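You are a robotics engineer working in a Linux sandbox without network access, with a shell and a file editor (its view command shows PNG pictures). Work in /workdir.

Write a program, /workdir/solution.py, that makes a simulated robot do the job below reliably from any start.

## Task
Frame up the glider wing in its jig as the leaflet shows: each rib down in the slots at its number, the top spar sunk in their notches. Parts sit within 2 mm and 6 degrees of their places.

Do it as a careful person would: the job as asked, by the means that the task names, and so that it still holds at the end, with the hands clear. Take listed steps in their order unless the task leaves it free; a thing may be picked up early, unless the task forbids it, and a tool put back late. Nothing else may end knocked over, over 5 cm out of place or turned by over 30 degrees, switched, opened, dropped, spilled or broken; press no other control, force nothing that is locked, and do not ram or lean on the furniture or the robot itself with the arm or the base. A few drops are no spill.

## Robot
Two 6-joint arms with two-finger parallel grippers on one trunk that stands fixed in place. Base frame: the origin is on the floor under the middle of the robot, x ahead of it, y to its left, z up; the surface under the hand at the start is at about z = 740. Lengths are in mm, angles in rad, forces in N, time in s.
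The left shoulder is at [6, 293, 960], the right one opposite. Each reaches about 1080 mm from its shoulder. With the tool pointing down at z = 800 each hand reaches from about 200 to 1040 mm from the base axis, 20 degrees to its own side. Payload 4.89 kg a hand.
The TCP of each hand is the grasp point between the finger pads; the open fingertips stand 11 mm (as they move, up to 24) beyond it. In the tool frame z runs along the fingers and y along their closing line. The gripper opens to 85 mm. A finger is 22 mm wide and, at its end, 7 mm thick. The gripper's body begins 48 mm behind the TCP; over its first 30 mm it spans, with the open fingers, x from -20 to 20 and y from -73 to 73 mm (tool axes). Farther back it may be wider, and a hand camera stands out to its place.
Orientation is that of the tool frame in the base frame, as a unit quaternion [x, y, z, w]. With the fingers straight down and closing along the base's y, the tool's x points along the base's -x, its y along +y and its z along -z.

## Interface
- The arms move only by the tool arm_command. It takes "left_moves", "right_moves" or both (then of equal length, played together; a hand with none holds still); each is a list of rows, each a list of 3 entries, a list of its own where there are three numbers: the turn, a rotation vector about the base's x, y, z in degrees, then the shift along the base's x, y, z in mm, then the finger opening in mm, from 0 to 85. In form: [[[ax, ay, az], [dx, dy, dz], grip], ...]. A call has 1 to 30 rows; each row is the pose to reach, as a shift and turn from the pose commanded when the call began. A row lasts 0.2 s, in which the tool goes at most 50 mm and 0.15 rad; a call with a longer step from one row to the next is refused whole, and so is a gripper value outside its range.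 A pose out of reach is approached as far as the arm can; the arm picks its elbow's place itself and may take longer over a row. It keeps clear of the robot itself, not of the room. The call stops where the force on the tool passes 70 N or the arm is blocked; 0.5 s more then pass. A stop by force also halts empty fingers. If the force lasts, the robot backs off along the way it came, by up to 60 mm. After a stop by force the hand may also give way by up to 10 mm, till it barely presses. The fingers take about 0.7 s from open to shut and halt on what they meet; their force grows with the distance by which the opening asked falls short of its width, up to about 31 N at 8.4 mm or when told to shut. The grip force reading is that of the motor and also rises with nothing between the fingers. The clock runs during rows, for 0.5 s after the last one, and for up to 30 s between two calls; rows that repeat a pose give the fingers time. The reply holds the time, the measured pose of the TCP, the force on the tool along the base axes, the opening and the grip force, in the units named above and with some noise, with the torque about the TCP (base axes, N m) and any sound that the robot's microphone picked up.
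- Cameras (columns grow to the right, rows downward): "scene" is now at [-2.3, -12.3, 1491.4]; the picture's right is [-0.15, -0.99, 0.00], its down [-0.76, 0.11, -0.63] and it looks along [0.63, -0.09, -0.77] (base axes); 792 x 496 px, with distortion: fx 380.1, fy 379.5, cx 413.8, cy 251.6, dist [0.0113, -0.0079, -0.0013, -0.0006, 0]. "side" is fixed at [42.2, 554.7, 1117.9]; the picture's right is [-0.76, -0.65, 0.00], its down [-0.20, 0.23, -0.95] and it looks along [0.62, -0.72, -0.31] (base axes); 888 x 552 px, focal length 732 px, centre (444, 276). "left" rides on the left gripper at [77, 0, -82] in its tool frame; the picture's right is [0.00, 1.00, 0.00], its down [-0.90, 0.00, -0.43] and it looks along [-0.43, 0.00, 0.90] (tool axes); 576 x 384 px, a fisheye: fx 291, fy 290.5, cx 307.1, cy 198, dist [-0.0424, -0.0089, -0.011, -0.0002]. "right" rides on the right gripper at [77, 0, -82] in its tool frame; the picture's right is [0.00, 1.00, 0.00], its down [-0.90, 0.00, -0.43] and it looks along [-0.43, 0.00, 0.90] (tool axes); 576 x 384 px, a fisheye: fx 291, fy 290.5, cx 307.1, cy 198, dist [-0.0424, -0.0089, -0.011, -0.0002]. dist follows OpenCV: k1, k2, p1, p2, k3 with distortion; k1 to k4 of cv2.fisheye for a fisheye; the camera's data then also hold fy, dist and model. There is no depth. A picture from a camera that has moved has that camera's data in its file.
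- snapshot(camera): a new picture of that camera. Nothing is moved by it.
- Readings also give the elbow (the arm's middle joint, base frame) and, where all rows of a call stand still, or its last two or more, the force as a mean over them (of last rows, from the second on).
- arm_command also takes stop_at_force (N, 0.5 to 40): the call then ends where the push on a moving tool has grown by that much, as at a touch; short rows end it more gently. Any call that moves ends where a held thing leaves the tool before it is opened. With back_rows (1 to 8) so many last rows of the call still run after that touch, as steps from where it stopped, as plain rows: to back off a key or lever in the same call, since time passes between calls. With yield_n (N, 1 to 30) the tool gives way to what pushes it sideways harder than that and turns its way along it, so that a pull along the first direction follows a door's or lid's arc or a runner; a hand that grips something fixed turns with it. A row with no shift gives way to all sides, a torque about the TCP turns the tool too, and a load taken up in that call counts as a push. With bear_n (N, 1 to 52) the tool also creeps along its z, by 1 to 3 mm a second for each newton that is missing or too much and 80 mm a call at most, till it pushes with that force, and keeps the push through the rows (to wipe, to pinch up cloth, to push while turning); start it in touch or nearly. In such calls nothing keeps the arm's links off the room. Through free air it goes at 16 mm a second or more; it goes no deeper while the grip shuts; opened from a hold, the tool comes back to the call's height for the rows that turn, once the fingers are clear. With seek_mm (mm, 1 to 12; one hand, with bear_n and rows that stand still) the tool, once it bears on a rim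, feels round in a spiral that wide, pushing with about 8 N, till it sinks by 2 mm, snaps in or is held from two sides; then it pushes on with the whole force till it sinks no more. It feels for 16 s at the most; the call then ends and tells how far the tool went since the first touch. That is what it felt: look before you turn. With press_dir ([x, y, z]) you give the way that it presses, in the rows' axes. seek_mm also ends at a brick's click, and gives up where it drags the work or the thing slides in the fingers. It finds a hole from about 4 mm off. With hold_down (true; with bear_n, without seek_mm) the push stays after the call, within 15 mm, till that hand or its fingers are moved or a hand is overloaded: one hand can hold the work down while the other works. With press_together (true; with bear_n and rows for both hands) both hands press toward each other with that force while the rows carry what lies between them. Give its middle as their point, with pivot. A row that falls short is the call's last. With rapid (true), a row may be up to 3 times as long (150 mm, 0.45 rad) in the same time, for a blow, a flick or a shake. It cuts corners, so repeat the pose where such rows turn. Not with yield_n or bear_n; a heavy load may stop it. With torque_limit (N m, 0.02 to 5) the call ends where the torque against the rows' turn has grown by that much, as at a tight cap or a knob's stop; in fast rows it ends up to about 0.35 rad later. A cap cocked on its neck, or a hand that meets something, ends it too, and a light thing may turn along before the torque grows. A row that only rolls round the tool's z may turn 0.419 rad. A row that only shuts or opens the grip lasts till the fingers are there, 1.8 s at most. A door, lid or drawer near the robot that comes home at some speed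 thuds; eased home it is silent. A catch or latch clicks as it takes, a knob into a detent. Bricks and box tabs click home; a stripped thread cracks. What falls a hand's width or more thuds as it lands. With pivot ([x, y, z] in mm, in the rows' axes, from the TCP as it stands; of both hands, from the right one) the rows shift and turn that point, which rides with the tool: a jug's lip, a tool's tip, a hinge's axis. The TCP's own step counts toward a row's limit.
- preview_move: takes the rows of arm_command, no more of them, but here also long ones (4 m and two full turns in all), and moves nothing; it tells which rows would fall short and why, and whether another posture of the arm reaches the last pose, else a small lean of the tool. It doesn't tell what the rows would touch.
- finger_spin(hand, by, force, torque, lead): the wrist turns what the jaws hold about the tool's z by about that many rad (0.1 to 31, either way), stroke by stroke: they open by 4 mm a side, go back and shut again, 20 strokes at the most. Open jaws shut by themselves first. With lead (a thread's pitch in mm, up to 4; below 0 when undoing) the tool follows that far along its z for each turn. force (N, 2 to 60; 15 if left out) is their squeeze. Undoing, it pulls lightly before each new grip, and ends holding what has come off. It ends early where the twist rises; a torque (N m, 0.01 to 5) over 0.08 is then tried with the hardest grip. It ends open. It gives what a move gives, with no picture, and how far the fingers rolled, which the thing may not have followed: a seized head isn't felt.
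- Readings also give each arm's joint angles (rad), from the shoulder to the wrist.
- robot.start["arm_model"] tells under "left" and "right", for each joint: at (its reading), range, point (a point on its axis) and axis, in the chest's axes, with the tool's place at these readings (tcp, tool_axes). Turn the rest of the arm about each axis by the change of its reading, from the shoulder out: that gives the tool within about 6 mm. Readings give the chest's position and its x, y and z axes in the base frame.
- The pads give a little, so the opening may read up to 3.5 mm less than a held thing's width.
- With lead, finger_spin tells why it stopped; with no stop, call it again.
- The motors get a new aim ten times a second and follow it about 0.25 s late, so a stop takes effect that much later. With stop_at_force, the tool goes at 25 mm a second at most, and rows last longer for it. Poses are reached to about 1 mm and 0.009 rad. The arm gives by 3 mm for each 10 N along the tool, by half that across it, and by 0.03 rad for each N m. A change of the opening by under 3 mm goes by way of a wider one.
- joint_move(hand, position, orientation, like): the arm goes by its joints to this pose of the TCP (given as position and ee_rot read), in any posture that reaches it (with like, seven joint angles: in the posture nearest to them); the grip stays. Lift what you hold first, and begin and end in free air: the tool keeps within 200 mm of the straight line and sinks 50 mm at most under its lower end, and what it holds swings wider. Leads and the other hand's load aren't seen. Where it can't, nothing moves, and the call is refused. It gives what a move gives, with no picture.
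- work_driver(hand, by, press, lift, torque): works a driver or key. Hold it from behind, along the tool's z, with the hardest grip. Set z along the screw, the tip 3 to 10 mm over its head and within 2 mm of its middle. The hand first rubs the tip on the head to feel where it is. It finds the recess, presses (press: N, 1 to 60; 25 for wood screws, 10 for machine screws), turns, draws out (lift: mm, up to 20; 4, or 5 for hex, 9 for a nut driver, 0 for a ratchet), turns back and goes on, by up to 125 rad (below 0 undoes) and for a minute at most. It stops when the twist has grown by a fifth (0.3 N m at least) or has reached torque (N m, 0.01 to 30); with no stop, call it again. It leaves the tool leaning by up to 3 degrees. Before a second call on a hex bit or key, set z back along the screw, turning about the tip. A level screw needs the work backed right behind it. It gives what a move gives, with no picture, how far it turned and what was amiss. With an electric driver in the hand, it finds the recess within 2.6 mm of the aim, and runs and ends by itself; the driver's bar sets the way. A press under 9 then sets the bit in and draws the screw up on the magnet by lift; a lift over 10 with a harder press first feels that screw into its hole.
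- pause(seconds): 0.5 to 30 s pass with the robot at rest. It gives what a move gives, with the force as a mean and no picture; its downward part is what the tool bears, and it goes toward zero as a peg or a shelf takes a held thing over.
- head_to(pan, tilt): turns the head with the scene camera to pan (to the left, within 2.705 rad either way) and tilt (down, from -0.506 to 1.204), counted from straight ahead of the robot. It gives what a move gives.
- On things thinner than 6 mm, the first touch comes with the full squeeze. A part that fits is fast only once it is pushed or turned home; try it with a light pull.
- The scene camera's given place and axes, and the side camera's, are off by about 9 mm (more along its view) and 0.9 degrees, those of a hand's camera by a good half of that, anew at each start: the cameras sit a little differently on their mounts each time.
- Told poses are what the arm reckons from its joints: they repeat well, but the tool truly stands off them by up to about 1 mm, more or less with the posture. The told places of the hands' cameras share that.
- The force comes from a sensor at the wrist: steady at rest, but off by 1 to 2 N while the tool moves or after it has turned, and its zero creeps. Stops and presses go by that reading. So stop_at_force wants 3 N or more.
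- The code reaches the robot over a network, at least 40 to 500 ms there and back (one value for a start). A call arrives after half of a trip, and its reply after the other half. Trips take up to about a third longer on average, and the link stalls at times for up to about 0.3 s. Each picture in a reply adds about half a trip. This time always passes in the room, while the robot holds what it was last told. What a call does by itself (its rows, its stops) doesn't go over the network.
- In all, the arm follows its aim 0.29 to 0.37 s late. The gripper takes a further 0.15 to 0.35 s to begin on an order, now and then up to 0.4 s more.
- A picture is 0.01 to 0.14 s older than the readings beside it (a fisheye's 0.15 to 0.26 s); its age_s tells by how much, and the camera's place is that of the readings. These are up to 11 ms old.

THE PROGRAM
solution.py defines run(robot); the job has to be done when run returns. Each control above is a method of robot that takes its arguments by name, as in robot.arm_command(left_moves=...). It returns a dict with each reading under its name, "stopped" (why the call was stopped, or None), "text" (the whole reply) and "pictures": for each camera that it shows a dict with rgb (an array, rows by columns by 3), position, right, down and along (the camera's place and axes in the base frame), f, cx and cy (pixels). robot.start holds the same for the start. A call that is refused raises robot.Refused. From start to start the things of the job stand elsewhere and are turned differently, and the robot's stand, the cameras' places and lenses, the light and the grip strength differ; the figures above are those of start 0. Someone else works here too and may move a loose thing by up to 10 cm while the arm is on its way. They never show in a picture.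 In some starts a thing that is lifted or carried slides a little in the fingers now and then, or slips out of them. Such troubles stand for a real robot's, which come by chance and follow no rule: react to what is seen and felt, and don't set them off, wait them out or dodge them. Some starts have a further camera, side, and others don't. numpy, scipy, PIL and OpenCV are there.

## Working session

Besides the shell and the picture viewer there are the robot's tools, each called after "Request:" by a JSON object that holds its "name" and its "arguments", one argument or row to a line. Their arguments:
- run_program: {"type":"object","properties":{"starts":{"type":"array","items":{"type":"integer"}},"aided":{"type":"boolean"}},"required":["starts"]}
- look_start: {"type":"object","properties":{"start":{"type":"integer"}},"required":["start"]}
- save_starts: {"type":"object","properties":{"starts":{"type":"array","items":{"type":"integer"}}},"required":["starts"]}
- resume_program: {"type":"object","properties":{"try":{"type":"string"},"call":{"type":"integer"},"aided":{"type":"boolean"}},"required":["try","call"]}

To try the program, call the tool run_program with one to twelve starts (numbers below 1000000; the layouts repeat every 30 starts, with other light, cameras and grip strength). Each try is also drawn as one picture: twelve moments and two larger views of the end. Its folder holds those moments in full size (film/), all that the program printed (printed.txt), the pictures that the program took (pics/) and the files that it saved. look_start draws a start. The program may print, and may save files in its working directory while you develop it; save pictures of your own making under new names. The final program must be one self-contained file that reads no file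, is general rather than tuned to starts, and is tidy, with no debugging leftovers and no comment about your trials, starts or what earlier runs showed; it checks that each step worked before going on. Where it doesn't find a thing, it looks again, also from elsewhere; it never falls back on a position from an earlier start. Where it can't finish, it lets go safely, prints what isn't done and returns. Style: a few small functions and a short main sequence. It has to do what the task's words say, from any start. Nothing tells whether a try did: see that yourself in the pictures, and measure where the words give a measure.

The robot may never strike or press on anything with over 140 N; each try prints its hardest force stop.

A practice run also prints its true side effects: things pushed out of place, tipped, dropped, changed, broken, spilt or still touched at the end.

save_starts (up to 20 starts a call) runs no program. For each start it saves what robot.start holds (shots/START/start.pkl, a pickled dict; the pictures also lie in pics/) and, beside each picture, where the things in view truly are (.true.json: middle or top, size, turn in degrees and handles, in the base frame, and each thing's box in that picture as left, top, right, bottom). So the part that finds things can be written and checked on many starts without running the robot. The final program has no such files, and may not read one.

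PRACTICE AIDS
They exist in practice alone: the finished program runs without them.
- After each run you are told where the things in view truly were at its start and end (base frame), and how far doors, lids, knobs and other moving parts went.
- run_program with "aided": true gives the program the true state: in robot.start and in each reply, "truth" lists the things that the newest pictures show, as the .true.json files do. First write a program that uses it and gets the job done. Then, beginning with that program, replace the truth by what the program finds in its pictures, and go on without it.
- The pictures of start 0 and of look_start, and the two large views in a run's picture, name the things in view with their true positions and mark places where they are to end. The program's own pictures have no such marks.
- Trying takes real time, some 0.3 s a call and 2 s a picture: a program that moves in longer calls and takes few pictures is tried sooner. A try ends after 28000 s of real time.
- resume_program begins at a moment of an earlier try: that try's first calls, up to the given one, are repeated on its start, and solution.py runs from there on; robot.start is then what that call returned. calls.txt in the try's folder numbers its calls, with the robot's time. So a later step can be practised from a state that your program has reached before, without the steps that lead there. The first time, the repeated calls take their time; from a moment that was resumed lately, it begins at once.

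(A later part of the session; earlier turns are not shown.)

Request:
{"name": "run_program", "arguments": {
  "starts": [21,27,22,8],
  "aided": true
}}

```text
start 21: the program ran to its end; ended at 811 s after 416 calls; force stops 0; side effects: none; picture: runs/012_start21/film.png
truly, at the start (base frame, mm): leading edge strip middle [601.0, 32.0, 754.0], turned 169.0 degrees; spruce spar middle [726.0, 93.0, 755.0], turned 0.0 degrees; spruce spar middle [726.0, 121.0, 755.0], turned 0.0 degrees; trailing edge strip middle [726.0, 156.0, 756.0], turned 10.0 degrees; wing rib middle [742.0, -402.0, 755.0], turned 0.0 degrees; wing rib middle [646.0, -402.0, 755.0], turned 0.0 degrees; wing rib middle [806.0, -402.0, 755.0], turned 0.0 degrees; wing rib middle [678.0, -402.0, 755.0], turned 0.0 degrees; wing rib middle [774.0, -402.0, 755.0], turned 0.0 degrees; wing rib middle [710.0, -402.0, 755.0], turned 0.0 degrees; green receiver card middle [756.0, 274.0, 766.0], turned -90.0 degrees; red receiver card middle [756.0, 308.0, 766.0], turned -90.0 degrees; timer battery middle [656.0, 345.0, 752.0], turned -86.0 degrees
truly, at the end (base frame, mm): leading edge strip middle [657.0, -140.0, 767.0], turned -90.0 degrees; spruce spar middle [694.0, -140.0, 763.0], turned -90.0 degrees; spruce spar middle [694.0, -140.0, 778.0], turned -90.0 degrees; trailing edge strip middle [770.0, -139.0, 764.0], turned -90.0 degrees; wing rib middle [724.0, -15.0, 771.0], turned -90.0 degrees; wing rib middle [719.0, -65.0, 771.0], turned -90.0 degrees; wing rib middle [714.0, -115.0, 771.0], turned -90.0 degrees; wing rib middle [709.0, -165.0, 771.0], turned -90.0 degrees; wing rib middle [705.0, -215.0, 771.0], turned -90.0 degrees; wing rib middle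 [700.0, -265.0, 771.0], turned -90.0 degrees; timer antenna middle [601.0, 435.0, 776.0], turned 90.0 degrees; thumb nut middle [601.0, 525.0, 746.0], turned 90.0 degrees; timer battery middle [656.0, 345.0, 752.0], turned -86.0 degrees
cpu 124 calls 417 pics 200

start 27: the program ran to its end; ended at 733 s after 435 calls; force stops 0; side effects: none; picture: runs/012_start27/film.png
truly, at the start (base frame, mm): leading edge strip middle [532.0, 71.0, 746.0], turned -178.0 degrees; spruce spar middle [626.0, 143.0, 755.0], turned 0.0 degrees; spruce spar middle [626.0, 171.0, 755.0], turned 0.0 degrees; trailing edge strip middle [626.0, 206.0, 756.0], turned 10.0 degrees; wing rib middle [642.0, -352.0, 755.0], turned 0.0 degrees; wing rib middle [546.0, -352.0, 755.0], turned 0.0 degrees; wing rib middle [706.0, -352.0, 755.0], turned 0.0 degrees; wing rib middle [578.0, -352.0, 755.0], turned 0.0 degrees; wing rib middle [674.0, -352.0, 755.0], turned 0.0 degrees; wing rib middle [610.0, -352.0, 755.0], turned 0.0 degrees; green receiver card middle [656.0, 324.0, 766.0], turned -90.0 degrees; red receiver card middle [656.0, 358.0, 766.0], turned -90.0 degrees; blue receiver card middle [656.0, 392.0, 766.0], turned -90.0 degrees; timer battery middle [556.0, 395.0, 752.0], turned -86.0 degrees; yellow receiver card middle [656.0, 426.0, 766.0], turned -90.0 degrees; wing leaflet middle [897.0, -131.0, 873.0], turned -95.0 degrees
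truly, at the end (base frame, mm): leading edge strip middle [557.0, -90.0, 767.0], turned -90.0 degrees; spruce spar middle [595.0, -90.0, 778.0], turned -90.0 degrees; spruce spar middle [595.0, -90.0, 763.0], turned -90.0 degrees; trailing edge strip middle [670.0, -90.0, 764.0], turned -90.0 degrees; wing rib middle [624.0, 36.0, 771.0], turned -90.0 degrees; wing rib middle [619.0, -15.0, 771.0], turned -90.0 degrees; wing rib middle [615.0, -65.0, 771.0], turned -90.0 degrees; wing rib middle [610.0, -115.0, 771.0], turned -90.0 degrees; wing rib middle [606.0, -165.0, 771.0], turned -90.0 degrees; wing rib middle [601.0, -215.0, 771.0], turned -90.0 degrees; timer antenna middle [501.0, 485.0, 776.0], turned 90.0 degrees; timer battery middle [556.0, 395.0, 752.0], turned -86.0 degrees; thumb nut middle [501.0, 575.0, 746.0], turned 90.0 degrees; yellow receiver card middle [656.0, 426.0, 766.0], turned -90.0 degrees; blue receiver card middle [656.0, 392.0, 766.0], turned -90.0 degrees; red receiver card middle [656.0, 358.0, 766.0], turned -90.0 degrees
trailing edge: it has been moved
trailing edge: it has been moved
cpu 92 calls 436 pics 216

start 22: the program ran to its end; ended at 254 s after 92 calls; force stops 0; side effects: none; picture: runs/012_start22/film.png
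truly, at the start (base frame, mm): leading edge strip middle [738.0, -24.0, 747.0], turned -85.0 degrees; spruce spar middle [626.0, 143.0, 755.0], turned 0.0 degrees; spruce spar middle [542.0, 117.0, 755.0], turned -1.0 degrees; trailing edge strip middle [626.0, 206.0, 756.0], turned 10.0 degrees; wing rib middle [642.0, -352.0, 755.0], turned 0.0 degrees; wing rib middle [546.0, -352.0, 755.0], turned 0.0 degrees; wing rib middle [706.0, -352.0, 755.0], turned 0.0 degrees; wing rib middle [578.0, -352.0, 755.0], turned 0.0 degrees; wing rib middle [674.0, -352.0, 755.0], turned 0.0 degrees; wing rib middle [610.0, -352.0, 755.0], turned 0.0 degrees; green receiver card middle [656.0, 324.0, 766.0], turned -90.0 degrees; red receiver card middle [656.0, 358.0, 766.0], turned -90.0 degrees; wing leaflet middle [899.0, -27.0, 873.0], turned -95.0 degrees; blue receiver card middle [656.0, 392.0, 766.0], turned -90.0 degrees; timer battery middle [556.0, 395.0, 752.0], turned -86.0 degrees; yellow receiver card middle [656.0, 426.0, 766.0], turned -90.0 degrees
truly, at the end (base frame, mm): leading edge strip middle [738.0, -24.0, 747.0], turned -85.0 degrees; spruce spar middle [626.0, 143.0, 755.0], turned 0.0 degrees; spruce spar middle [542.0, 117.0, 755.0], turned -1.0 degrees; trailing edge strip middle [626.0, 206.0, 756.0], turned 10.0 degrees; wing rib middle [642.0, -352.0, 755.0], turned 0.0 degrees; wing rib middle [546.0, -352.0, 755.0], turned 0.0 degrees; wing rib middle [706.0, -352.0, 755.0], turned 0.0 degrees; wing rib middle [578.0, -352.0, 755.0], turned 0.0 degrees; wing rib middle [674.0, -352.0, 755.0], turned 0.0 degrees; wing rib middle [610.0, -352.0, 755.0], turned 0.0 degrees; timer antenna middle [501.0, 485.0, 776.0], turned 90.0 degrees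; timer battery middle [556.0, 395.0, 752.0], turned -86.0 degrees; thumb nut middle [501.0, 575.0, 746.0], turned 90.0 degrees; yellow receiver card middle [656.0, 426.0, 766.0], turned -90.0 degrees; blue receiver card middle [656.0, 392.0, 766.0], turned -90.0 degrees; red receiver card middle [656.0, 358.0, 766.0], turned -90.0 degrees
leading edge: the fingers did not get hold of it
leading edge: the fingers did not get hold of it
leading edge: the fingers did not get hold of it
leading edge: the fingers did not get hold of it
leading edge: the fingers did not get hold of it
Not done: the leading edge could not be fitted.
cpu 54 calls 93 pics 32

start 8: the program ran to its end; ended at 644 s after 289 calls; force stops 1, the hardest at 70 N; side effects: none; picture: runs/012_start8/film.png
truly, at the start (base frame, mm): leading edge strip middle [463.0, -153.0, 754.0], turned 131.0 degrees; spruce spar middle [608.0, 128.0, 755.0], turned -3.0 degrees; spruce spar middle [626.0, 171.0, 755.0], turned 0.0 degrees; trailing edge strip middle [628.0, 206.0, 756.0], turned 10.0 degrees; wing rib middle [642.0, -352.0, 755.0], turned 0.0 degrees; wing rib middle [546.0, -352.0, 755.0], turned 0.0 degrees; wing rib middle [706.0, -352.0, 755.0], turned 0.0 degrees; wing rib middle [578.0, -352.0, 755.0], turned 0.0 degrees; wing rib middle [674.0, -352.0, 755.0], turned 0.0 degrees; wing rib middle [610.0, -352.0, 755.0], turned 0.0 degrees; green receiver card middle [656.0, 324.0, 766.0], turned -90.0 degrees; wing leaflet middle [844.0, -173.0, 873.0], turned -94.0 degrees
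truly, at the end (base frame, mm): leading edge strip middle [557.0, -89.0, 767.0], turned -90.0 degrees; spruce spar middle [608.0, 128.0, 755.0], turned -3.0 degrees; spruce spar middle [594.0, -90.0, 763.0], turned -90.0 degrees; trailing edge strip middle [670.0, -90.0, 764.0], turned -90.0 degrees; wing rib middle [494.0, -37.0, 751.0], turned -180.0 degrees; wing rib middle [618.0, 37.0, 771.0], turned -89.0 degrees; wing rib middle [706.0, -352.0, 755.0], turned 0.0 degrees; wing rib middle [578.0, -352.0, 755.0], turned 0.0 degrees; wing rib middle [674.0, -352.0, 755.0], turned 0.0 degrees; wing rib middle [610.0, -352.0, 755.0], turned 0.0 degrees; timer antenna middle [501.0, 485.0, 776.0], turned 90.0 degrees; timer battery middle [556.0, 395.0, 752.0], turned -86.0 degrees; thumb nut middle [501.0, 575.0, 746.0], turned 90.0 degrees; yellow receiver card middle [656.0, 426.0, 766.0], turned -90.0 degrees; blue receiver card middle [656.0, 392.0, 766.0], turned -90.0 degrees; red receiver card middle [656.0, 358.0, 766.0], turned -90.0 degrees
rib 1: the left arm was stopped on its way
rib 1: it slipped out of the fingers
Not done: the rib 1 could not be fitted.
cpu 94 calls 290 pics 127
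```

```bash
cd /workdir; for s in 21 27 22; do sed -n '/ left /,/confirm bott/p' runs/012_start$s/notes.txt | cut -c1-190 | head -30; echo; done
```

```text
36 left [-4.9 6.2 -2.7 0.2 0.4 0.0] [-5.6 6.2 -1.5 0.0 0.3 -0.0] [-3.8 7.7 -2.0 0.0 0.2 -0.1]
41 confirm leading edge 0.47 0.48 @[600.4 32.3 754.0] h169 r-90 err[-0.6 0.3 -0.0] y169 t77
53 fixtures 0.53 [31.9 -261.2 -9.6 -0.0] [32.1 245.2 -7.9 0.0] [169.0 -14.1 -20.0 -2.0]
53 guess 0.47 @[638.6 -121.4 764.5] h-90 r-90 err[37.6 -153.4 10.5] y169 t77
58 confirm leading edge 0.35 0.45 @[640.2 -141.7 757.6] h90 r153 err[39.2 -173.7 3.6] y169 t77
58 guess 0.44 @[599.8 31.4 752.7] h-10 r154 err[-1.2 -0.6 -1.3] y169 t77
62 confirm leading edge 0.41 0.42 @[600.3 32.4 753.9] h169 r-89 err[-0.7 0.4 -0.1] y169 t77
62 guess 0.43 @[639.3 31.0 756.0] h90 r-91 err[38.3 -1.0 2.0] y169 t77
66 confirm leading edge -0.22 0.21 @[641.4 11.8 758.9] h91 r-0 err[40.4 -20.2 4.9] y169 t77
79 fixtures 0.48 [32.1 -261.3 -9.5 -0.0] [32.3 245.3 -8.2 0.0] [169.0 -14.1 -20.0 -3.0]
79 guess 0.47 @[600.1 32.4 753.9] h170 r-89 err[-0.9 0.4 -0.1] y169 t77
83 confirm leading edge 0.52 0.51 @[600.0 32.4 754.4] h169 r-89 err[-1.0 0.4 0.4] y169 t77
86 pick left 0.37 grip [-10.0 -14.8 7.3 -0.0 127.3 -127.3] 14.60 27 @[600.1 32.7 754.4] h169 r-89 err[-0.9 0.7 0.4] y169 t77
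89 width 14.40 [-0.2 0.0 -0.5 -0.2 0.1 0.4]
91 present -90.00 [0.5 0.1 -0.2 0.1 -0.4 0.1] [0.3 0.4 0.0 1.5 1.4 0.9 -0.7]
94 pick right 0.41 grip [-50.0 0.0 21.9 0.0 -0.0 0.0] 13.10 39 @[450.8 -19.6 1000.2] h130 r-45 err[-1.2 1.4 -0.8] y130 t48
97 width 13.30 [0.3 1.2 -0.1 -0.0 -0.1 0.1]
97 taken [0.3 -0.0 0.0 2.3 3.1 1.3 -1.8] [0.7 -0.4 0.1]
101 target [0.0 0.0 0.0 0.0 0.0 0.0]
106 watch 0.69 home [-1.4 -0.3 31.9 -0.0 0.3 0.2] slid [-1.8 0.2 3.3 -0.0 0.1 0.0]
109 watch 0.64 home [-0.3 -0.9 9.3 -0.0 -0.4 -0.4] slid [0.0 -0.0 -0.1 0.0 -0.1 -0.1]
112 watch 0.68 home [0.6 0.4 8.9 -0.0 0.1 0.1] slid [-0.1 -0.0 -0.1 0.0 -0.0 -0.0]
113 force [0.0 -0.8 1.6]
115 watch 0.66 home [-0.2 0.5 0.4 0.0 -0.1 0.0] slid [0.1 -0.0 0.0 0.0 -0.1 -0.0]
119 seated 0.68 [-0.2 0.4 0.2 0.0 -0.1 0.0] [0.2 0.4 0.4] @[655.3 -139.6 768.8] h-90 r0 err[-1.7 -0.6 1.8] y-90 t0
  [121] right hand out of reach, approached as far as the arm can: row 15 (row 15: joint 3 at its end (1 is at the shoulder); short by 10.0 mm and 0.052 rad)
124 confirm bottom spar 0.68 0.68 @[724.7 93.0 756.9] h-0 r0 err[-1.3 -0.0 1.9] y0 t0

36 left [3.6 2.0 -5.6 0.1 -0.7 -0.1] [2.3 -0.3 -6.5 0.2 -0.7 -0.1] [2.6 -1.1 -6.8 0.1 -0.8 -0.1]
41 confirm leading edge 0.49 0.49 @[532.2 73.1 748.2] h-178 r-91 err[0.2 2.1 2.2] y-178 t90
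44 pick left 0.58 grip [20.0 -20.3 7.3 -0.0 127.3 -127.3] 14.60 27 @[532.2 70.8 748.1] h-178 r-91 err[0.2 -0.2 2.1] y-178 t90
47 width 11.60 [-0.3 -0.4 0.4 -0.4 0.1 0.1]
49 present -90.00 [0.2 0.3 0.0 -0.0 -0.1 0.1] [0.3 0.3 0.0 1.6 1.4 0.9 -0.7]
52 pick right 0.26 grip [-10.0 0.0 24.9 0.0 -0.0 0.0] 13.10 39 @[450.8 -19.2 1000.8] h130 r-45 err[2.8 3.8 0.8] y130 t56
55 width 12.80 [-0.3 0.2 -1.2 -0.1 -0.2 0.2]
55 taken [0.5 -0.0 0.0 2.3 3.1 1.4 -1.8] [-0.8 -1.1 -0.2]
59 target [0.0 0.0 0.0 0.0 0.0 0.0]
64 watch 0.57 home [1.1 -0.3 36.2 0.2 -0.6 0.0] slid [0.4 0.2 7.8 -0.0 -0.4 0.1]
67 watch 0.65 home [-0.5 -0.4 10.3 -0.3 0.5 0.0] slid [-0.0 -0.1 0.8 0.0 0.4 0.0]
70 watch 0.64 home [-0.3 0.6 9.3 0.2 0.4 -0.5] slid [-0.0 -0.0 -0.1 0.0 -0.0 -0.0]
73 watch 0.64 home [0.4 -0.2 9.3 -0.4 -0.2 0.1] slid [-0.1 0.0 0.0 0.0 -0.0 0.0]
  [74] stopped in row 5 (right hand): touch
74 force [0.1 0.3 0.7]
76 watch 0.61 home [0.4 0.0 6.6 0.2 -0.1 0.1] slid [0.0 -0.1 0.0 -0.0 0.1 0.0]
79 watch 0.65 home [0.4 -0.2 9.3 0.1 -0.3 0.1] slid [-0.0 0.1 -0.1 0.0 -0.1 -0.0]
  [80] stopped in row 5 (right hand): touch
80 force [-0.2 0.4 1.0]
82 watch 0.61 home [0.5 -0.1 6.5 0.2 -0.2 0.1] slid [0.1 -0.0 -0.0 0.0 -0.0 -0.0]
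85 watch 0.61 home [0.2 -0.3 9.7 0.2 0.3 0.1] slid [-0.2 0.0 0.5 0.0 0.0 0.0]
  [86] stopped in row 5 (right hand): touch
86 force [0.2 -0.4 0.8]
88 watch 0.64 home [-0.1 -0.3 6.6 -0.1 -0.1 0.1] slid [0.2 0.0 -0.4 0.0 0.0 -0.0]
91 watch 0.63 home [0.0 -0.3 9.3 -0.1 -0.1 0.1] slid [-0.0 0.0 -0.0 0.0 -0.0 -0.0]
  [92] stopped in row 5 (right hand): touch
92 force [-0.6 0.4 1.5]
94 watch 0.61 home [-0.0 0.2 6.6 -0.1 0.1 0.1] slid [-0.0 -0.1 0.0 -0.0 0.1 0.0]
97 watch 0.62 home [-0.1 -0.0 9.7 -0.1 -0.1 0.0] slid [-0.1 0.0 0.1 0.0 -0.1 -0.0]
  [98] stopped in row 5 (right hand): touch

36 left [-5.8 3.5 -9.6 -0.2 -0.3 0.3] [-168.3 61.4 102.5 0.3 1.0 0.7] [-5.9 3.5 -9.8 -0.1 -0.4 0.2]
  [40] right hand out of reach, approached as far as the arm can: row 9 (row 9: joint 3 at its end (1 is at the shoulder); short by 12.0 mm and 0.105 rad)
41 confirm leading edge 0.77 0.77 @[737.4 -24.0 748.0] h-85 r-0 err[-0.6 -0.0 1.0] y-85 t0
44 pick right 0.84 grip [50.0 0.0 24.9 0.0 -0.0 0.0] 13.10 17 @[738.0 -23.9 748.0] h-84 r-0 err[-0.0 0.1 1.0] y-85 t0
  [46] stopped in row 6 (right hand): touch
>> leading edge: the fingers did not get hold of it
  [51] right hand out of reach, approached as far as the arm can: row 9 (row 9: joint 3 at its end (1 is at the shoulder); short by 12.0 mm and 0.105 rad)
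52 confirm leading edge 0.79 0.79 @[737.1 -24.0 748.6] h-84 r-0 err[-0.9 -0.0 1.6] y-85 t0
55 pick right 0.73 grip [60.0 0.0 24.9 0.0 -0.0 0.0] 13.10 20 @[738.0 -23.9 748.6] h-84 r-0 err[-0.0 0.1 1.6] y-85 t0
  [57] stopped in row 6 (right hand): touch
>> leading edge: the fingers did not get hold of it
  [62] right hand out of reach, approached as far as the arm can: row 9 (row 9: joint 3 at its end (1 is at the shoulder); short by 11.0 mm and 0.105 rad)
63 confirm leading edge 0.79 0.79 @[737.5 -23.8 748.0] h-84 r-0 err[-0.5 0.2 1.0] y-85 t0
66 pick right 0.80 grip [50.0 0.0 24.9 0.0 -0.0 0.0] 13.10 17 @[738.0 -23.7 748.0] h-84 r-0 err[0.0 0.3 1.0] y-85 t0
  [68] stopped in row 6 (right hand): touch
>> leading edge: the fingers did not get hold of it
  [73] right hand out of reach, approached as far as the arm can: row 9 (row 9: joint 3 at its end (1 is at the shoulder); short by 12.0 mm and 0.105 rad)
74 confirm leading edge 0.77 0.77 @[736.9 -23.9 748.7] h-84 r-0 err[-1.1 0.1 1.7] y-85 t0
77 pick right 0.77 grip [60.0 0.0 24.9 0.0 -0.0 0.0] 13.10 20 @[738.0 -23.8 748.7] h-84 r-0 err[-0.0 0.2 1.7] y-85 t0
  [79] stopped in row 6 (right hand): touch
>> leading edge: the fingers did not get hold of it
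  [84] right hand out of reach, approached as far as the arm can: row 9 (row 9: joint 3 at its end (1 is at the shoulder); short by 11.0 mm and 0.105 rad)
85 confirm leading edge 0.80 0.80 @[737.7 -24.2 748.0] h-84 r-0 err[-0.3 -0.2 1.0] y-85 t0
88 pick right 0.73 grip [60.0 0.0 24.9 0.0 -0.0 0.0] 13.10 20 @[738.0 -24.1 748.0] h-84 r-0 err[-0.0 -0.1 1.0] y-85 t0
  [90] stopped in row 6 (right hand): touch
>> leading edge: the fingers did not get hold of it
>> Not done: the leading edge could not be fitted.
>> cpu 54 calls 93 pics 32
```

```bash
cd /workdir && ls && wc -l src/* && cat build.sh && cat src/a_geom.py src/b_model.py
```

```text
Cs6.pkl
EL.npy
EL2.npy
ba.py
base.py
build.sh
cal7.pkl
cal8.pkl
ed.py
edge.py
exp.py
exp_drop.py
exp_survey.py
fitjig.py
fitparts.py
geo.py
lib.py
mdl.py
mont.py
o0
o1
off.py
pics
r.py
runs
sh.py
sheet.py
shots
solution.py
src
start0
summ.py
summ.txt
t1.py
t2.py
t3.py
t4.py
t5.py
t6.py
z.py
   79 src/a_geom.py
  172 src/b_model.py
  133 src/c_see.py
  160 src/c_zfit.py
   16 src/c_zz.py
  102 src/d_arm.py
  204 src/e_bench.py
  298 src/f_work.py
   46 src/z_dev.py
 1210 total
cat src/[a-y]_*.py $1 src/z_dev.py > solution.py; python3 -c "import solution"
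"""Frame up the glider wing: leading edge, bottom spar, trailing edge, ribs 1 to 6, top spar.

The right hand does the work; the left hand's camera watches each part over the jig.
Things are located by fitting the edges of solid models to the hands' pictures.
Poses are 4 x 4 matrices, lengths are in mm and angles in degrees.
"""
from collections import namedtuple
from functools import cache
from itertools import product

import cv2
import numpy as np
from numpy.linalg import inv, norm
from scipy import ndimage
from scipy.optimize import least_squares
from scipy.spatial import ConvexHull
from scipy.spatial.transform import Rotation

TABLE_Z = 740.0


class Trouble(Exception):
    """A step did not work."""


# ---------------------------------------------------------------- poses

def shift(x=0.0, y=0.0, z=0.0):
    pose = np.eye(4)
    pose[:3, 3] = x, y, z
    return pose


def turn(x=0.0, y=0.0, z=0.0):
    pose = np.eye(4)
    pose[:3, :3] = cv2.Rodrigues(np.radians([x, y, z]))[0]
    return pose


def from_vector(vector):
    return shift(*vector[:3]) @ turn(*vector[3:])


def to_vector(pose):
    return np.r_[pose[:3, 3], Rotation.from_matrix(pose[:3, :3]).as_rotvec(degrees=True)]


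def apply(pose, points):
    return np.asarray(points, float) @ pose[:3, :3].T + pose[:3, 3]


def offset(pose, origin):
    """Shift and turn, in base axes, that lead from origin to pose."""
    return np.r_[pose[:3, 3] - origin[:3, 3], to_vector(pose @ inv(origin))[3:]]


def heading(pose):
    return np.degrees(np.arctan2(pose[1, 0], pose[0, 0]))


def roll_of(pose):
    return np.degrees(np.arctan2(pose[2, 1], pose[2, 2]))


def levelled(pose):
    return shift(*pose[:3, 3]) @ turn(z=heading(pose))


def unit(vectors):
    return vectors / (norm(vectors, axis=-1, keepdims=True) + 1e-12)


def best(scored):
    return max(scored, key=lambda item: item[0])


DOWN = turn(y=180)


# ---------------------------------------------------------------- solid models

# Rough colours of faces that look up and of faces that look sideways.
MAT = ((60, 100, 82), (60, 100, 82))
PAPER = ((215, 215, 215), (85, 70, 45))
SHIM = ((105, 108, 115), (42, 42, 44))
RED = ((195, 88, 58), (95, 38, 22))
BALSA = ((215, 198, 165), (112, 96, 70))
SPRUCE = ((205, 168, 110), (110, 85, 48))
PLY = ((190, 162, 122), (80, 64, 42))
BURNT = ((112, 88, 66), (65, 48, 35))
BLACK = ((35, 35, 35), (30, 30, 30))


class Shape:
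    """A union of convex solids, each given as (colours, corners), with points along its edges."""

    def __init__(self, solids, spacing=3.0, flanks=None):
        self.solids = solids
        self.corners = np.concatenate([corners for _, corners in solids])
        hulls = [ConvexHull(corners) for _, corners in solids]
        self.planes = [np.unique(hull.equations.round(5) + 0.0, axis=0) for hull in hulls]
        self.paints = [np.array([flanks if flanks and abs(plane[1]) > 0.9 else colours for plane in planes])
                       for (colours, _), planes in zip(solids, self.planes)]
        self.bounds = np.c_[np.r_[np.eye(3), -np.eye(3)], np.r_[-self.corners.max(0), self.corners.min(0)]]
        samples = np.array([sample for hull in hulls for sample in edge_samples(hull, spacing)])
        points, tangents, first, second = samples.transpose(1, 0, 2)
        outer, inner = self.distance(points + 0.05 * (first + second)) > 0, False
        for face, other in ((first, second), (second, first)):
            onward = 0.1 * unit(other - face * (face * other).sum(1, keepdims=True))
            outer &= self.distance(points + onward - 0.05 * face) > 0
            inner |= (self.distance(points + 0.1 * face + onward) < 0) & (self.distance(points + 0.1 * face - onward) > 0)
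        self.points, self.tangents = points[outer | inner], tangents[outer | inner]

    def distance(self, points):
        """A lower bound of each point's distance from the shape, negative inside."""
        return np.min([(planes[:, :3] @ points.T + planes[:, 3:]).max(0) for planes in self.planes], axis=0)


def edge_samples(hull, spacing):
    """Yield point, direction and the two faces' normals along the edges of a convex solid."""
    normals = hull.equations[:, :3]
    for a, neighbours in enumerate(hull.neighbors):
        for b in neighbours:
            if a < b and normals[a] @ normals[b] < 0.99999:
                start, end = hull.points[np.intersect1d(hull.simplices[a], hull.simplices[b])]
                length = norm(end - start)
                count = max(round(length / spacing), min(int(length / 1.7), 4))
                for share in np.arange(1, count + 1) / (count + 1):
                    yield start + share * (end - start), (end - start) / length, normals[a], normals[b]


def box(xs, ys, zs):
    return np.array([[x, y, z] for x in xs for y in ys for z in zs], float)


def red_block(x, y, half_x, half_y, top, angle=0.0):
    corners = np.r_[box((-half_x, half_x), (-half_y, half_y), (-8, top - 1.5)),
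                    box((1.5 - half_x, half_x - 1.5), (1.5 - half_y, half_y - 1.5), (top,))]
    return RED, apply(shift(x, y) @ turn(z=angle), corners)


# The jig's frame: origin in the middle of the spar's bed, x to the trailing edge, y to rib 1.
STATIONS = 125.0 - 50.0 * np.arange(6)
TAPER = 0.18
SWEEP = np.degrees(np.arctan(TAPER))
BED_HEIGHT = 20.0


def jig_shape():
    solids = [(PAPER, box((-64.6, 128.4), (-151.5, 151.5), (-BED_HEIGHT, -8)))]
    solids += [(SHIM, box((-47, 88.5 + TAPER * y), (y - 7, y + 7), (-8, 0))) for y in STATIONS]
    for y in (-100, 100):
        solids += [red_block(x, y, 3, 7, top) for x, top in ((-47.5, 7), (-27.5, 7), (-6.5, 5), (6.5, 5))]
        solids += [red_block(x + TAPER * y, y, 3, 7, 5, -SWEEP) for x in (62, 88.9)]
        solids += [red_block(x, 1.3875 * y, half, 3.25, top)
                   for x, half, top in ((-37.5, 7.5, 7), (0, 4, 5), (75.5 + 0.247 * y, 11, 5))]
    return Shape(solids)


def fingertip(opening):
    """How far the fingertips stand beyond the TCP."""
    return np.sqrt(57.15 ** 2 - (opening / 2 - 4.9) ** 2) - 32.7


@cache
def gripper_shape(opening):
    half, tip = opening / 2, fingertip(opening)
    linkage = [(half + 1, tip - 37), (half + 13, tip - 37), (half + 31, tip - 47), (69, -72), (69, -92), (6, -80)]
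    finger = [box((-11, 11), (half, half + 7.5), (tip - 38, tip)),
              np.r_[box((-8, 8), (half + 7, half + 9), (tip - 5,)), box((-8, 8), (half + 7, half + 14), (tip - 38,))],
              np.array([[x, y, z] for x in (-19.5, 19.5) for y, z in linkage])]
    body = [box((-40, 40), (-42, 42), (-240, -64)), box((40, 105), (-20, 20), (-135, -92))]
    return Shape([(BLACK, corners) for corners in finger + [c * [1, -1, 1] for c in finger] + body], spacing=5)


def prism(profile, xs):
    return np.array([[x, y, z] for x in xs for y, z in profile], float)


def slotted_strip(body, slot_end, slot_mouth):
    """Solids of a strip along x; its profile is given as (y, z) points."""
    (y0, z0), (y1, z1) = slot_end, slot_mouth
    solids = [prism([*body, slot_end, (y0, 0)], (-135, 135))]
    for high, low in zip([135, *(STATIONS - 1.7)], [*(STATIONS + 1.7), -135]):
        solids.append(np.r_[prism([(y0, 0), (y1, 0), (y1, z1 - 1), (y0, z0 - 1)], (low, high)),
                            prism([slot_end, slot_mouth], (low + 1, high - 1))])
    return solids


def leading_edge_shape():
    nose = [(-5.6, 0), (-6.5, 4), (-5.1, 7), (-2.6, 10.1)]
    return Shape([(BALSA, corners) for corners in slotted_strip(nose, (1.7, 12.4), (6.6, 14.6))])


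def trailing_edge_shape():
    solids = slotted_strip([(10, 0), (10, 2)], (-4.2, 6), (-10.1, 7.4))
    return Shape([(BALSA, apply(turn(z=SWEEP), c - np.outer(c[:, 0], [0, TAPER, 0]))) for c in solids])


NOSE_X = -35.7


def rib_shape(length):
    tail = NOSE_X + length
    back = [(tail * share, z) for share, z in ((0.2, 19.8), (0.4, 17.4), (0.7, 12.3), (1, 6))]
    outlines = ([(NOSE_X, 0), (NOSE_X, 12.7), (-24, 17.3), (-13, 20.2), (-3.3, 21), (-3.3, 0)],
                [(-3.3, 6.3), (-3.3, 15), (3.3, 15), (3.3, 6.3)], [(3.3, 0), (3.3, 21), *back, (tail, 0)])
    return Shape([(BURNT, prism(outline, (-1.5, 1.5))[:, [1, 0, 2]]) for outline in outlines], 2.0, flanks=BALSA)


JIG = jig_shape()
RESTS = Shape([(PLY, box((x - 6, x + 6), (-72, 72), (-12, 0))) for x in (-85, 85)]
              + [(PLY, box((-79, 79), (-8, 8), (-12, -9)))])
RACK = Shape([(PLY, box((-98, 98), (-38, 38), (-10, 0)))])
RACK_SLOTS = [shift(x, 0, -6) for x in np.arange(-80, 81, 32)]
LEAFLET = Shape([((PAPER[0], PAPER[0]), apply(turn(y=27), box((0, 2), (-210, 210), (0, 297))))], spacing=6)
SPAR = Shape([(SPRUCE, box((-135, 135), (-3, 3), (0, 6)))])


class Part:
    """A piece of the wing: x runs along it, y across its width, z up from its underside."""

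    def __init__(self, name, shape, width, home, entry, tip_z, rolls):
        self.name, self.shape, self.width = name, shape, width
        self.home = home  # its place in the jig
        self.entry = entry  # how far over that place its guides begin
        self.tip_z = tip_z  # how far down on it the fingertips reach
        self.rolls = rolls  # the turns about its length in which it can lie
        self.is_rib = name.startswith("rib")
        self.length = np.ptp(shape.corners[:, 0])
        self.middle = (shape.corners.min(0) + shape.corners.max(0)) / 2
        self.pose = None

    def rolled(self, roll):
        """The pose in which the part lies on the plane z = 0 with its middle over the origin."""
        corners = apply(turn(x=roll), self.shape.corners)
        low, high = corners.min(0), corners.max(0)
        return shift(*-(low + high)[:2] / 2, -low[2]) @ turn(x=roll)


def wing_parts():
    """The parts in the leaflet's order."""
    spanwise = turn(z=-90)
    return [Part("leading edge", leading_edge_shape(), 13, shift(-37.5) @ spanwise, 7, -2.5, (0, -90, 77, 153)),
            Part("bottom spar", SPAR, 6, spanwise, 5, -2.5, (0,)),
            Part("trailing edge", trailing_edge_shape(), 19.7, shift(75.5) @ turn(z=-SWEEP) @ spanwise, 5, -4, (0, 165)),
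            *[Part(f"rib {k + 1}", rib_shape(128.7 - 9 * k), 3, shift(0, y), 14.6, 8.5, (90, -90, 45, -45, 0))
              for k, y in enumerate(STATIONS)],
            Part("top spar", SPAR, 6, shift(z=15) @ spanwise, 6, -2.5, (0,))]
```

```bash
cd /workdir && cat src/c_see.py src/c_zfit.py src/c_zz.py
```

```text
# ---------------------------------------------------------------- pictures

class View:
    """A picture with its camera."""

    def __init__(self, picture):
        self.rgb = np.asarray(picture["rgb"], np.float32)
        self.light = 255 * (self.rgb / 255) ** 1.4
        self.focal = np.array([picture["f"], picture.get("fy", picture["f"])])
        self.centre = np.array([picture["cx"], picture["cy"]])
        self.fisheye = picture.get("model") == "fisheye"
        self.dist = np.asarray(picture.get("dist", np.zeros(4)))[:4 if self.fisheye else 2]
        self.told = shift(*picture["position"])
        self.told[:3, :3] = Rotation.from_matrix(np.c_[picture["right"], picture["down"], picture["along"]]).as_matrix()
        self.pose = self.told
        self.hand = None

    @property
    def eye(self):
        return self.pose[:3, 3]

    def stretch(self, radius):
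        return np.polyval(np.r_[self.dist[::-1], 1], np.minimum(radius, 1.25) ** 2)

    def project(self, points):
        local = (points - self.eye) @ self.pose[:3, :3]
        across = np.hypot(local[..., 0], local[..., 1]) + 1e-9
        angle = np.arctan2(across, local[..., 2])
        radius = angle if self.fisheye else np.tan(np.minimum(angle, 1.4))
        return self.centre + self.focal * local[..., :2] * (radius * self.stretch(radius) / across)[..., None]

    def scene(self, things):
        """The things together with the camera's own gripper."""
        return [*things, (self.hand[0], self.pose @ self.hand[1])]

    def covers(self, pixels):
        inside = ((pixels > 4) & (pixels < np.array(self.rgb.shape[1::-1]) - 5)).all(-1)
        return inside & (norm(pixels - self.centre, axis=-1) < self.focal[0] * (0.96 if self.fisheye else 2))

    def unhidden(self):
        """1 where the picture shows the room, 0 where it shows the camera's own fingers."""
        mask = np.ones(self.rgb.shape[:2], np.float32)
        for _, corners in self.hand[0].solids[:6] if self.hand else []:
            cv2.fillConvexPoly(mask, cv2.convexHull(np.int32(self.project(apply(self.pose @ self.hand[1], corners)))), 0)
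        return cv2.erode(mask, np.ones((13, 13)))

    def sample(self, points):
        """The colours seen at a grid of points, and whether each is in sight."""
        pixels = np.float32(self.project(points))
        return (cv2.remap(self.rgb, pixels, None, cv2.INTER_LINEAR),
                cv2.remap(self.unhidden(), pixels, None, cv2.INTER_NEAREST) * self.covers(pixels))


class Plan:
    """A map of a level plane, pieced together from the views that look down on it most steeply."""

    def __init__(self, views, centre, half_x, half_y, cell):
        x, y = np.meshgrid(np.arange(-half_x, half_x, cell), np.arange(-half_y, half_y, cell))
        self.views, self.cell, self.points = views, cell, np.dstack([x, y, 0 * x]) + centre
        total, weights = 0, 1e-30
        for view in views:
            colours, seen = view.sample(self.points)
            weight = (seen * unit(view.eye - self.points)[..., 2] ** 60)[..., None]
            total, weights = total + weight * colours, weights + weight
        self.rgb = np.float32(total / weights)
        self.warmth = np.log((self.rgb[..., 0] + 10) / (self.rgb[..., 1] + 10))

    def kernel(self, outlines, angle):
        """Mean over the turned outlines less the mean over a rim around them."""
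        flat = [apply(turn(z=angle), corners)[:, :2] / self.cell for corners in outlines]
        reach = round(8 / self.cell)
        half = np.abs(np.concatenate(flat)).max(0).astype(int) + reach + 2
        inner = np.zeros(2 * half[::-1] + 1, np.float32)
        for corners in flat:
            cv2.fillConvexPoly(inner, cv2.convexHull(np.int32((corners + half) * 16)), 1, shift=4)
        outer = cv2.dilate(inner, cv2.getStructuringElement(cv2.MORPH_ELLIPSE, (2 * reach + 1,) * 2)) - inner
        return inner / inner.sum() - outer / outer.sum()

    def without(self, likeness, things):
        """The map of likeness with the places of (shape, pose) things blanked."""
        for shape, pose in things:
            cells = (apply(pose, shape.corners) - self.points[0, 0])[:, :2] / self.cell
            cv2.fillConvexPoly(likeness, cv2.convexHull(np.int32(cells.round())), 0)
        return likeness

    def spot(self, likeness, outlines, angles):
        """Score and rough pose of outlines on a map of how much each cell looks like them."""
        found = []
        for angle in angles:
            _, score, _, cell = cv2.minMaxLoc(cv2.filter2D(np.float32(likeness), -1, self.kernel(outlines, angle)))
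            found.append((score, shift(*self.points[cell[::-1]]) @ turn(z=angle)))
        return best(found)

    def jig(self, angles=range(0, 360, 3)):
        blocks = [corners for colours, corners in JIG.solids if colours is RED]
        return self.spot(np.interp(self.warmth, (0.2, 0.6), (0, 1)), blocks, angles)

    def stand(self, shape, taken):
        bare = self.without(np.interp(self.warmth, (-0.2, 0.05), (0, 1)), taken)
        return self.spot(bare, [corners for _, corners in shape.solids[:2]], range(0, 180, 3))

    def leaflet(self, taken):
        """The leaflet's foot, where the green of the mat or the yellow of the table gives way to grey."""
        tint = np.log((self.rgb[..., 0] + 10) / (self.rgb[..., 2] + 10))
        grey = np.exp(-((tint - np.percentile(tint, 70) + 0.19) / 0.1) ** 2)
        return self.spot(self.without(grey, taken), [box((0, 30), (-210, 210), (0,))], range(-30, 31))

    def bars(self, length, width, taken, count):
        """Poses of the clearest bars of pale wood, leaving out the (shape, pose) things that are taken."""
        wood = np.interp(self.warmth, (-0.1, -0.02, 0.3, 0.45), (0, 1, 1, 0)) * np.interp(self.rgb[..., 0], (90, 130), (0, 1))
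        layers, size = np.float32(np.dstack([self.rgb, self.without(wood, taken)])), int(np.hypot(*wood.shape))
        side, long, found = round((width / 2 + 3.5) / self.cell), round(length / self.cell) | 1, []
        for angle in np.arange(0, 180, 400 / length):
            frame = shift(*np.array(wood.shape[::-1]) / 2) @ turn(z=angle) @ shift(-size / 2, -size / 2)
            turned = cv2.blur(cv2.warpAffine(layers, inv(frame)[:2, [0, 1, 3]], (size, size)), (5, 1))
            steps = [turned - np.roll(turned, k, axis=0) for k in (-side, side)]
            contrast = np.sqrt(cv2.transform(steps[0] * steps[1], np.float32([[1, 1, 1, 0]])).clip(0))
            ridge = turned[..., 3] * contrast / (contrast + 25)
            thick = round(width / 2 / self.cell) | 1
            score = 2.5 * cv2.blur(ridge, (long, thick)) - 1.5 * cv2.blur(ridge, (long + 20, thick)) * (1 + 20 / long)
            for _ in range(3):
                _, top, _, cell = cv2.minMaxLoc(score)
                found.append((top, shift(*self.points[0, 0] + self.cell * apply(frame, (*cell, 0))) @ turn(z=angle)))
                cv2.ellipse(score, (cell, (long, 3 * side), 0), 0, -1)
        chosen = []
        for top, pose in sorted(found, key=lambda bar: -bar[0]):
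            if all(norm((inv(other) @ pose)[:2, 3] / (length / 3, 9)) > 1 for other in chosen):
                chosen.append(pose)
                if len(chosen) == count:
                    break
        return chosen


# ---------------------------------------------------------------- fitting models to pictures

def entry(planes, eye, rays):
    """Where rays enter a convex solid (inf for a miss), and through which face."""
    slope = planes[:, :3] @ rays.T + 1e-12
    depth = -(planes[:, :3] @ eye + planes[:, 3])[:, None] / slope
    fronts = np.where(slope < 0, depth, 0)
    near = fronts.max(0)
    return np.where(near < np.where(slope > 0, depth, np.inf).min(0), near, np.inf), fronts.argmax(0)


def distance(things, points):
    return np.min([shape.distance(apply(inv(pose), points)) for shape, pose in things], axis=0)


def cast(things, eye, rays):
    """Depth and expected colour along each ray; the colour is nan where no thing is met."""
    depth, colour = np.full(len(rays), 1e4), np.full((len(rays), 3), np.nan)
    for shape, pose in things:
        origin, local = apply(inv(pose), eye), rays @ pose[:3, :3]
        near = np.flatnonzero(entry(shape.bounds, origin, local)[0] < depth)
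        for paints, planes in zip(shape.paints, shape.planes if len(near) else []):
            reach, face = entry(planes, origin, local[near])
            hit = reach < depth[near]
            upward = np.clip(1.3 * planes[face[hit], :3] @ pose[2, :3], 0, 1)[:, None]
            depth[near[hit]] = reach[hit]
            colour[near[hit]] = upward * paints[face[hit], 0] + (1 - upward) * paints[face[hit], 1]
    return depth, colour


class Outline:
    """The edge points of a shape that a view should show, with the colour step expected across each."""

    def __init__(self, view, shape, pose, others, margin=1.8):
        points, tangents = apply(pose, shape.points), shape.tangents @ pose[:3, :3].T
        rays, scene = unit(points - view.eye), view.scene([(shape, pose), *others])
        index = np.flatnonzero(view.covers(view.project(points)) & (np.abs((rays * tangents).sum(1)) < 0.93))
        index = index[cast(scene, view.eye, rays[index])[0] > norm(points[index] - view.eye, axis=1) - 0.3]
        across = unit(np.cross(rays[index], tangents[index])) * margin / view.focal[0]
        probes = rays[index] + np.array([-1, -0.25, 0.25, 1])[:, None, None] * across
        depth, colour = cast(scene, view.eye, probes.reshape(-1, 3))
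        depth, colour = depth.reshape(4, -1), colour.reshape(4, -1, 3)
        steps = norm(np.diff(np.where(np.isnan(colour), MAT[0], colour), axis=0), axis=2)
        steps = np.maximum(steps, 36.0 * (np.abs(np.diff(depth, axis=0)) > [[25], [4], [25]]))
        clean = (steps[1] > 35) & (np.maximum(steps[0], steps[2]) < 0.45 * steps[1])
        self.view, self.colours = view, colour[1:3, clean]
        self.points, self.tangents = shape.points[index[clean]], shape.tangents[index[clean]]

    def profiles(self, pose, offsets):
        """Strength of the picture's edges across each point, and how well their colour steps agree."""
        pixels = self.view.project(apply(pose, self.points))
        along = unit(self.view.project(apply(pose, self.points + 0.1 * self.tangents)) - pixels)
        normals = along[:, ::-1] * [-1, 1]
        grid = pixels[:, None] + offsets[:, None] * normals[:, None]
        light = sum(cv2.remap(self.view.light, np.float32(grid + k * along[:, None]), None, cv2.INTER_CUBIC)
                    for k in (-0.6, 0.6)) / 2
        slope = ndimage.gaussian_filter1d(light, 2.5, axis=1, order=1) * 4
        seen = 255 * (np.maximum(light, 0) / 255) ** (1 / 1.4)
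        colours = np.where(np.isnan(self.colours), seen[:, [0, -1]].transpose(1, 0, 2), self.colours)
        step = colours[1] - colours[0]
        step /= np.maximum(norm(step, axis=1, keepdims=True), 80)
        agreement = np.clip(1.2 - norm(step, axis=1)[:, None] + (unit(slope) * step[:, None]).sum(2), 0, 1)
        return pixels, normals, norm(slope, axis=2), agreement

    def match(self, pose, reach):
        """Find each point's edge within reach pixels of where the pose puts it."""
        offsets = np.arange(-reach - 2, reach + 2.01, 0.25)
        pixels, self.normals, strength, agreement = self.profiles(pose, offsets)
        peaks = (strength >= ndimage.maximum_filter1d(strength, 3, axis=1)) & (np.abs(offsets) <= reach)
        merit = peaks * strength * agreement
        best, rows = (merit * np.exp(-0.5 * (offsets / reach) ** 2)).argmax(1), np.arange(len(pixels))
        before, peak, after = (strength[rows, best + k] for k in (-1, 0, 1))
        exact = offsets[best] + np.clip(0.125 * (before - after) / np.minimum(before - 2 * peak + after, -1e-6), -1, 1)
        self.found = pixels + exact[:, None] * self.normals
        self.trust = np.clip((merit[rows, best] - 2) / 5, 0, 1)

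    def misses(self, pose):
        return ((self.view.project(apply(pose, self.points)) - self.found) * self.normals).sum(1)


def outlines(views, shape, pose, others, margin=1.8):
    made = [Outline(view, shape, pose, others, margin) for view in views]
    return [outline for outline in made if len(outline.points)]


def solve(misses, trust, start, spread, tolerance):
    """Robust least squares for a change that is expected to be zero within its spread."""
    change = np.array(start, float)
    base = misses(change)
    slopes = np.array([misses(change + 0.01 * axis) - base for axis in np.eye(len(change))]).T / 0.01
    prior = np.diag(1 / np.square(spread))
    for _ in range(8):
        miss = base + slopes @ (change - start)
        weighted = slopes.T * trust / (1 + (miss / tolerance) ** 2)
        change -= np.linalg.solve(weighted @ slopes + prior, weighted @ miss + prior @ change)
    return change


LOOSE = (10, 10, 10, 10, 10, 10)


def fit(views, shape, guess, others=(), reaches=(5, 3, 2, 1.5), spread=LOOSE):
    """The pose near the guess at which the shape's edges lie on those in the views."""
    change = np.zeros(6)
    for reach in reaches:
        pose = guess @ from_vector(change)
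        seen = outlines(views, shape, pose, others, 1.8 if reach < 4 else 0.6)
        for outline in seen:
            outline.match(pose, reach)
        if seen:
            change = solve(lambda c: np.concatenate([o.misses(guess @ from_vector(c)) for o in seen]),
                           np.concatenate([o.trust for o in seen]), change, spread, reach / 4)
    return guess @ from_vector(change)


def share_seen(seen, pose):
    """The share of the edges that should show and do; the short cross edges count for half of it."""
    if sum(len(outline.points) for outline in seen) < 12:
        return 0.0
    for outline in seen:
        outline.match(pose, 2.5)
    hits = np.concatenate([o.trust * np.exp(-o.misses(pose) ** 2) for o in seen])
    lengthwise = np.concatenate([np.abs(o.tangents[:, 0]) > 0.8 for o in seen])
    return np.mean([hits[group].sum() / (group.sum() + 4) for group in (lengthwise, ~lengthwise)])


def support(views, shape, pose, others=()):
    return share_seen(outlines(views, shape, pose, others), pose)


def fit_sliding(views, shape, guess, others, travel, spread):
    """Support and pose of a long shape that may lie up to travel farther along than guessed."""
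    pose = fit(views, shape, guess, others, (7, 4, 2.5), spread)
    seen = outlines(views, shape, pose, others)
    if share_seen(seen, pose) > 0.12:
        slide = max(np.arange(-travel, travel + 1, 2), key=lambda x: share_seen(seen, pose @ shift(x)))
        pose = fit(views, shape, pose @ shift(slide), others, (3, 2, 1.5), spread)
    sunk = np.mean(distance([thing for thing in others if thing[0] is not RACK], apply(pose, shape.points)) < -3)
    return support(views, shape, pose, others) - 2 * sunk, pose


def camera_in_jig(view, jig, others=(), reaches=(5, 3, 2, 1.5), spread=(2, 2, 1, 0.02, 0.02, 0.2)):
    """The camera's pose in the jig's frame, from the picture; None if the jig's edges do not fit."""
    seen_at = fit([view], JIG, jig, others, reaches, spread)
    return inv(seen_at) @ view.pose if support([view], JIG, seen_at, others) > 0.45 else None


def hand_eye(told, in_jig):
    """The camera's mounting error and the jig's pose that reconcile told and seen camera poses."""
    rough = levelled(told[0] @ inv(in_jig[0]))

    def misses(x):
        gaps = [to_vector(inv(rough @ from_vector(x[6:]) @ seen) @ pose @ from_vector(x[:6]))
                for pose, seen in zip(told, in_jig)]
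        return np.r_[(np.array(gaps) * [1, 1, 1, 4, 4, 4]).ravel(), 0.03 * x[:3]]

    x = least_squares(misses, np.zeros(12), loss="soft_l1").x
    return from_vector(x[:6]), rough @ from_vector(x[6:])


def lying(bar, length, plan, things, table_z):
    """The pose of a bar seen on the plan, lowered along the lines of sight till it rests on something."""
    ends = apply(bar, [(-length / 2, 0, 0), (length / 2, 0, 0)])
    eyes = np.array([min((view.eye for view in plan.views), key=lambda eye: norm(eye - end)) for end in ends])
    along, slopes = np.linspace(-0.5, 0.5, 60), np.linspace(-70, 70, 141)
    for _ in range(2):
        sky = ends.mean(0) + (0, 0, 5000)
        rays = unit(np.linspace(*ends, len(along)) - sky)
        ground = np.maximum(sky[2] + cast(things, sky, rays)[0] * rays[:, 2], table_z)
        middles = (ground - np.outer(slopes, along)).max(1)
        heights = middles.min() + slopes[middles.argmin()] * along[[0, -1]]
        ends = eyes + (ends - eyes) * ((heights + 6 - eyes[:, 2]) / (ends - eyes)[:, 2])[:, None]
    x, y, z = unit(ends[1] - ends[0])
    return shift(*ends.mean(0) - (0, 0, 6)) @ turn(z=np.degrees(np.arctan2(y, x))) @ turn(y=-np.degrees(np.arcsin(z)))
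```

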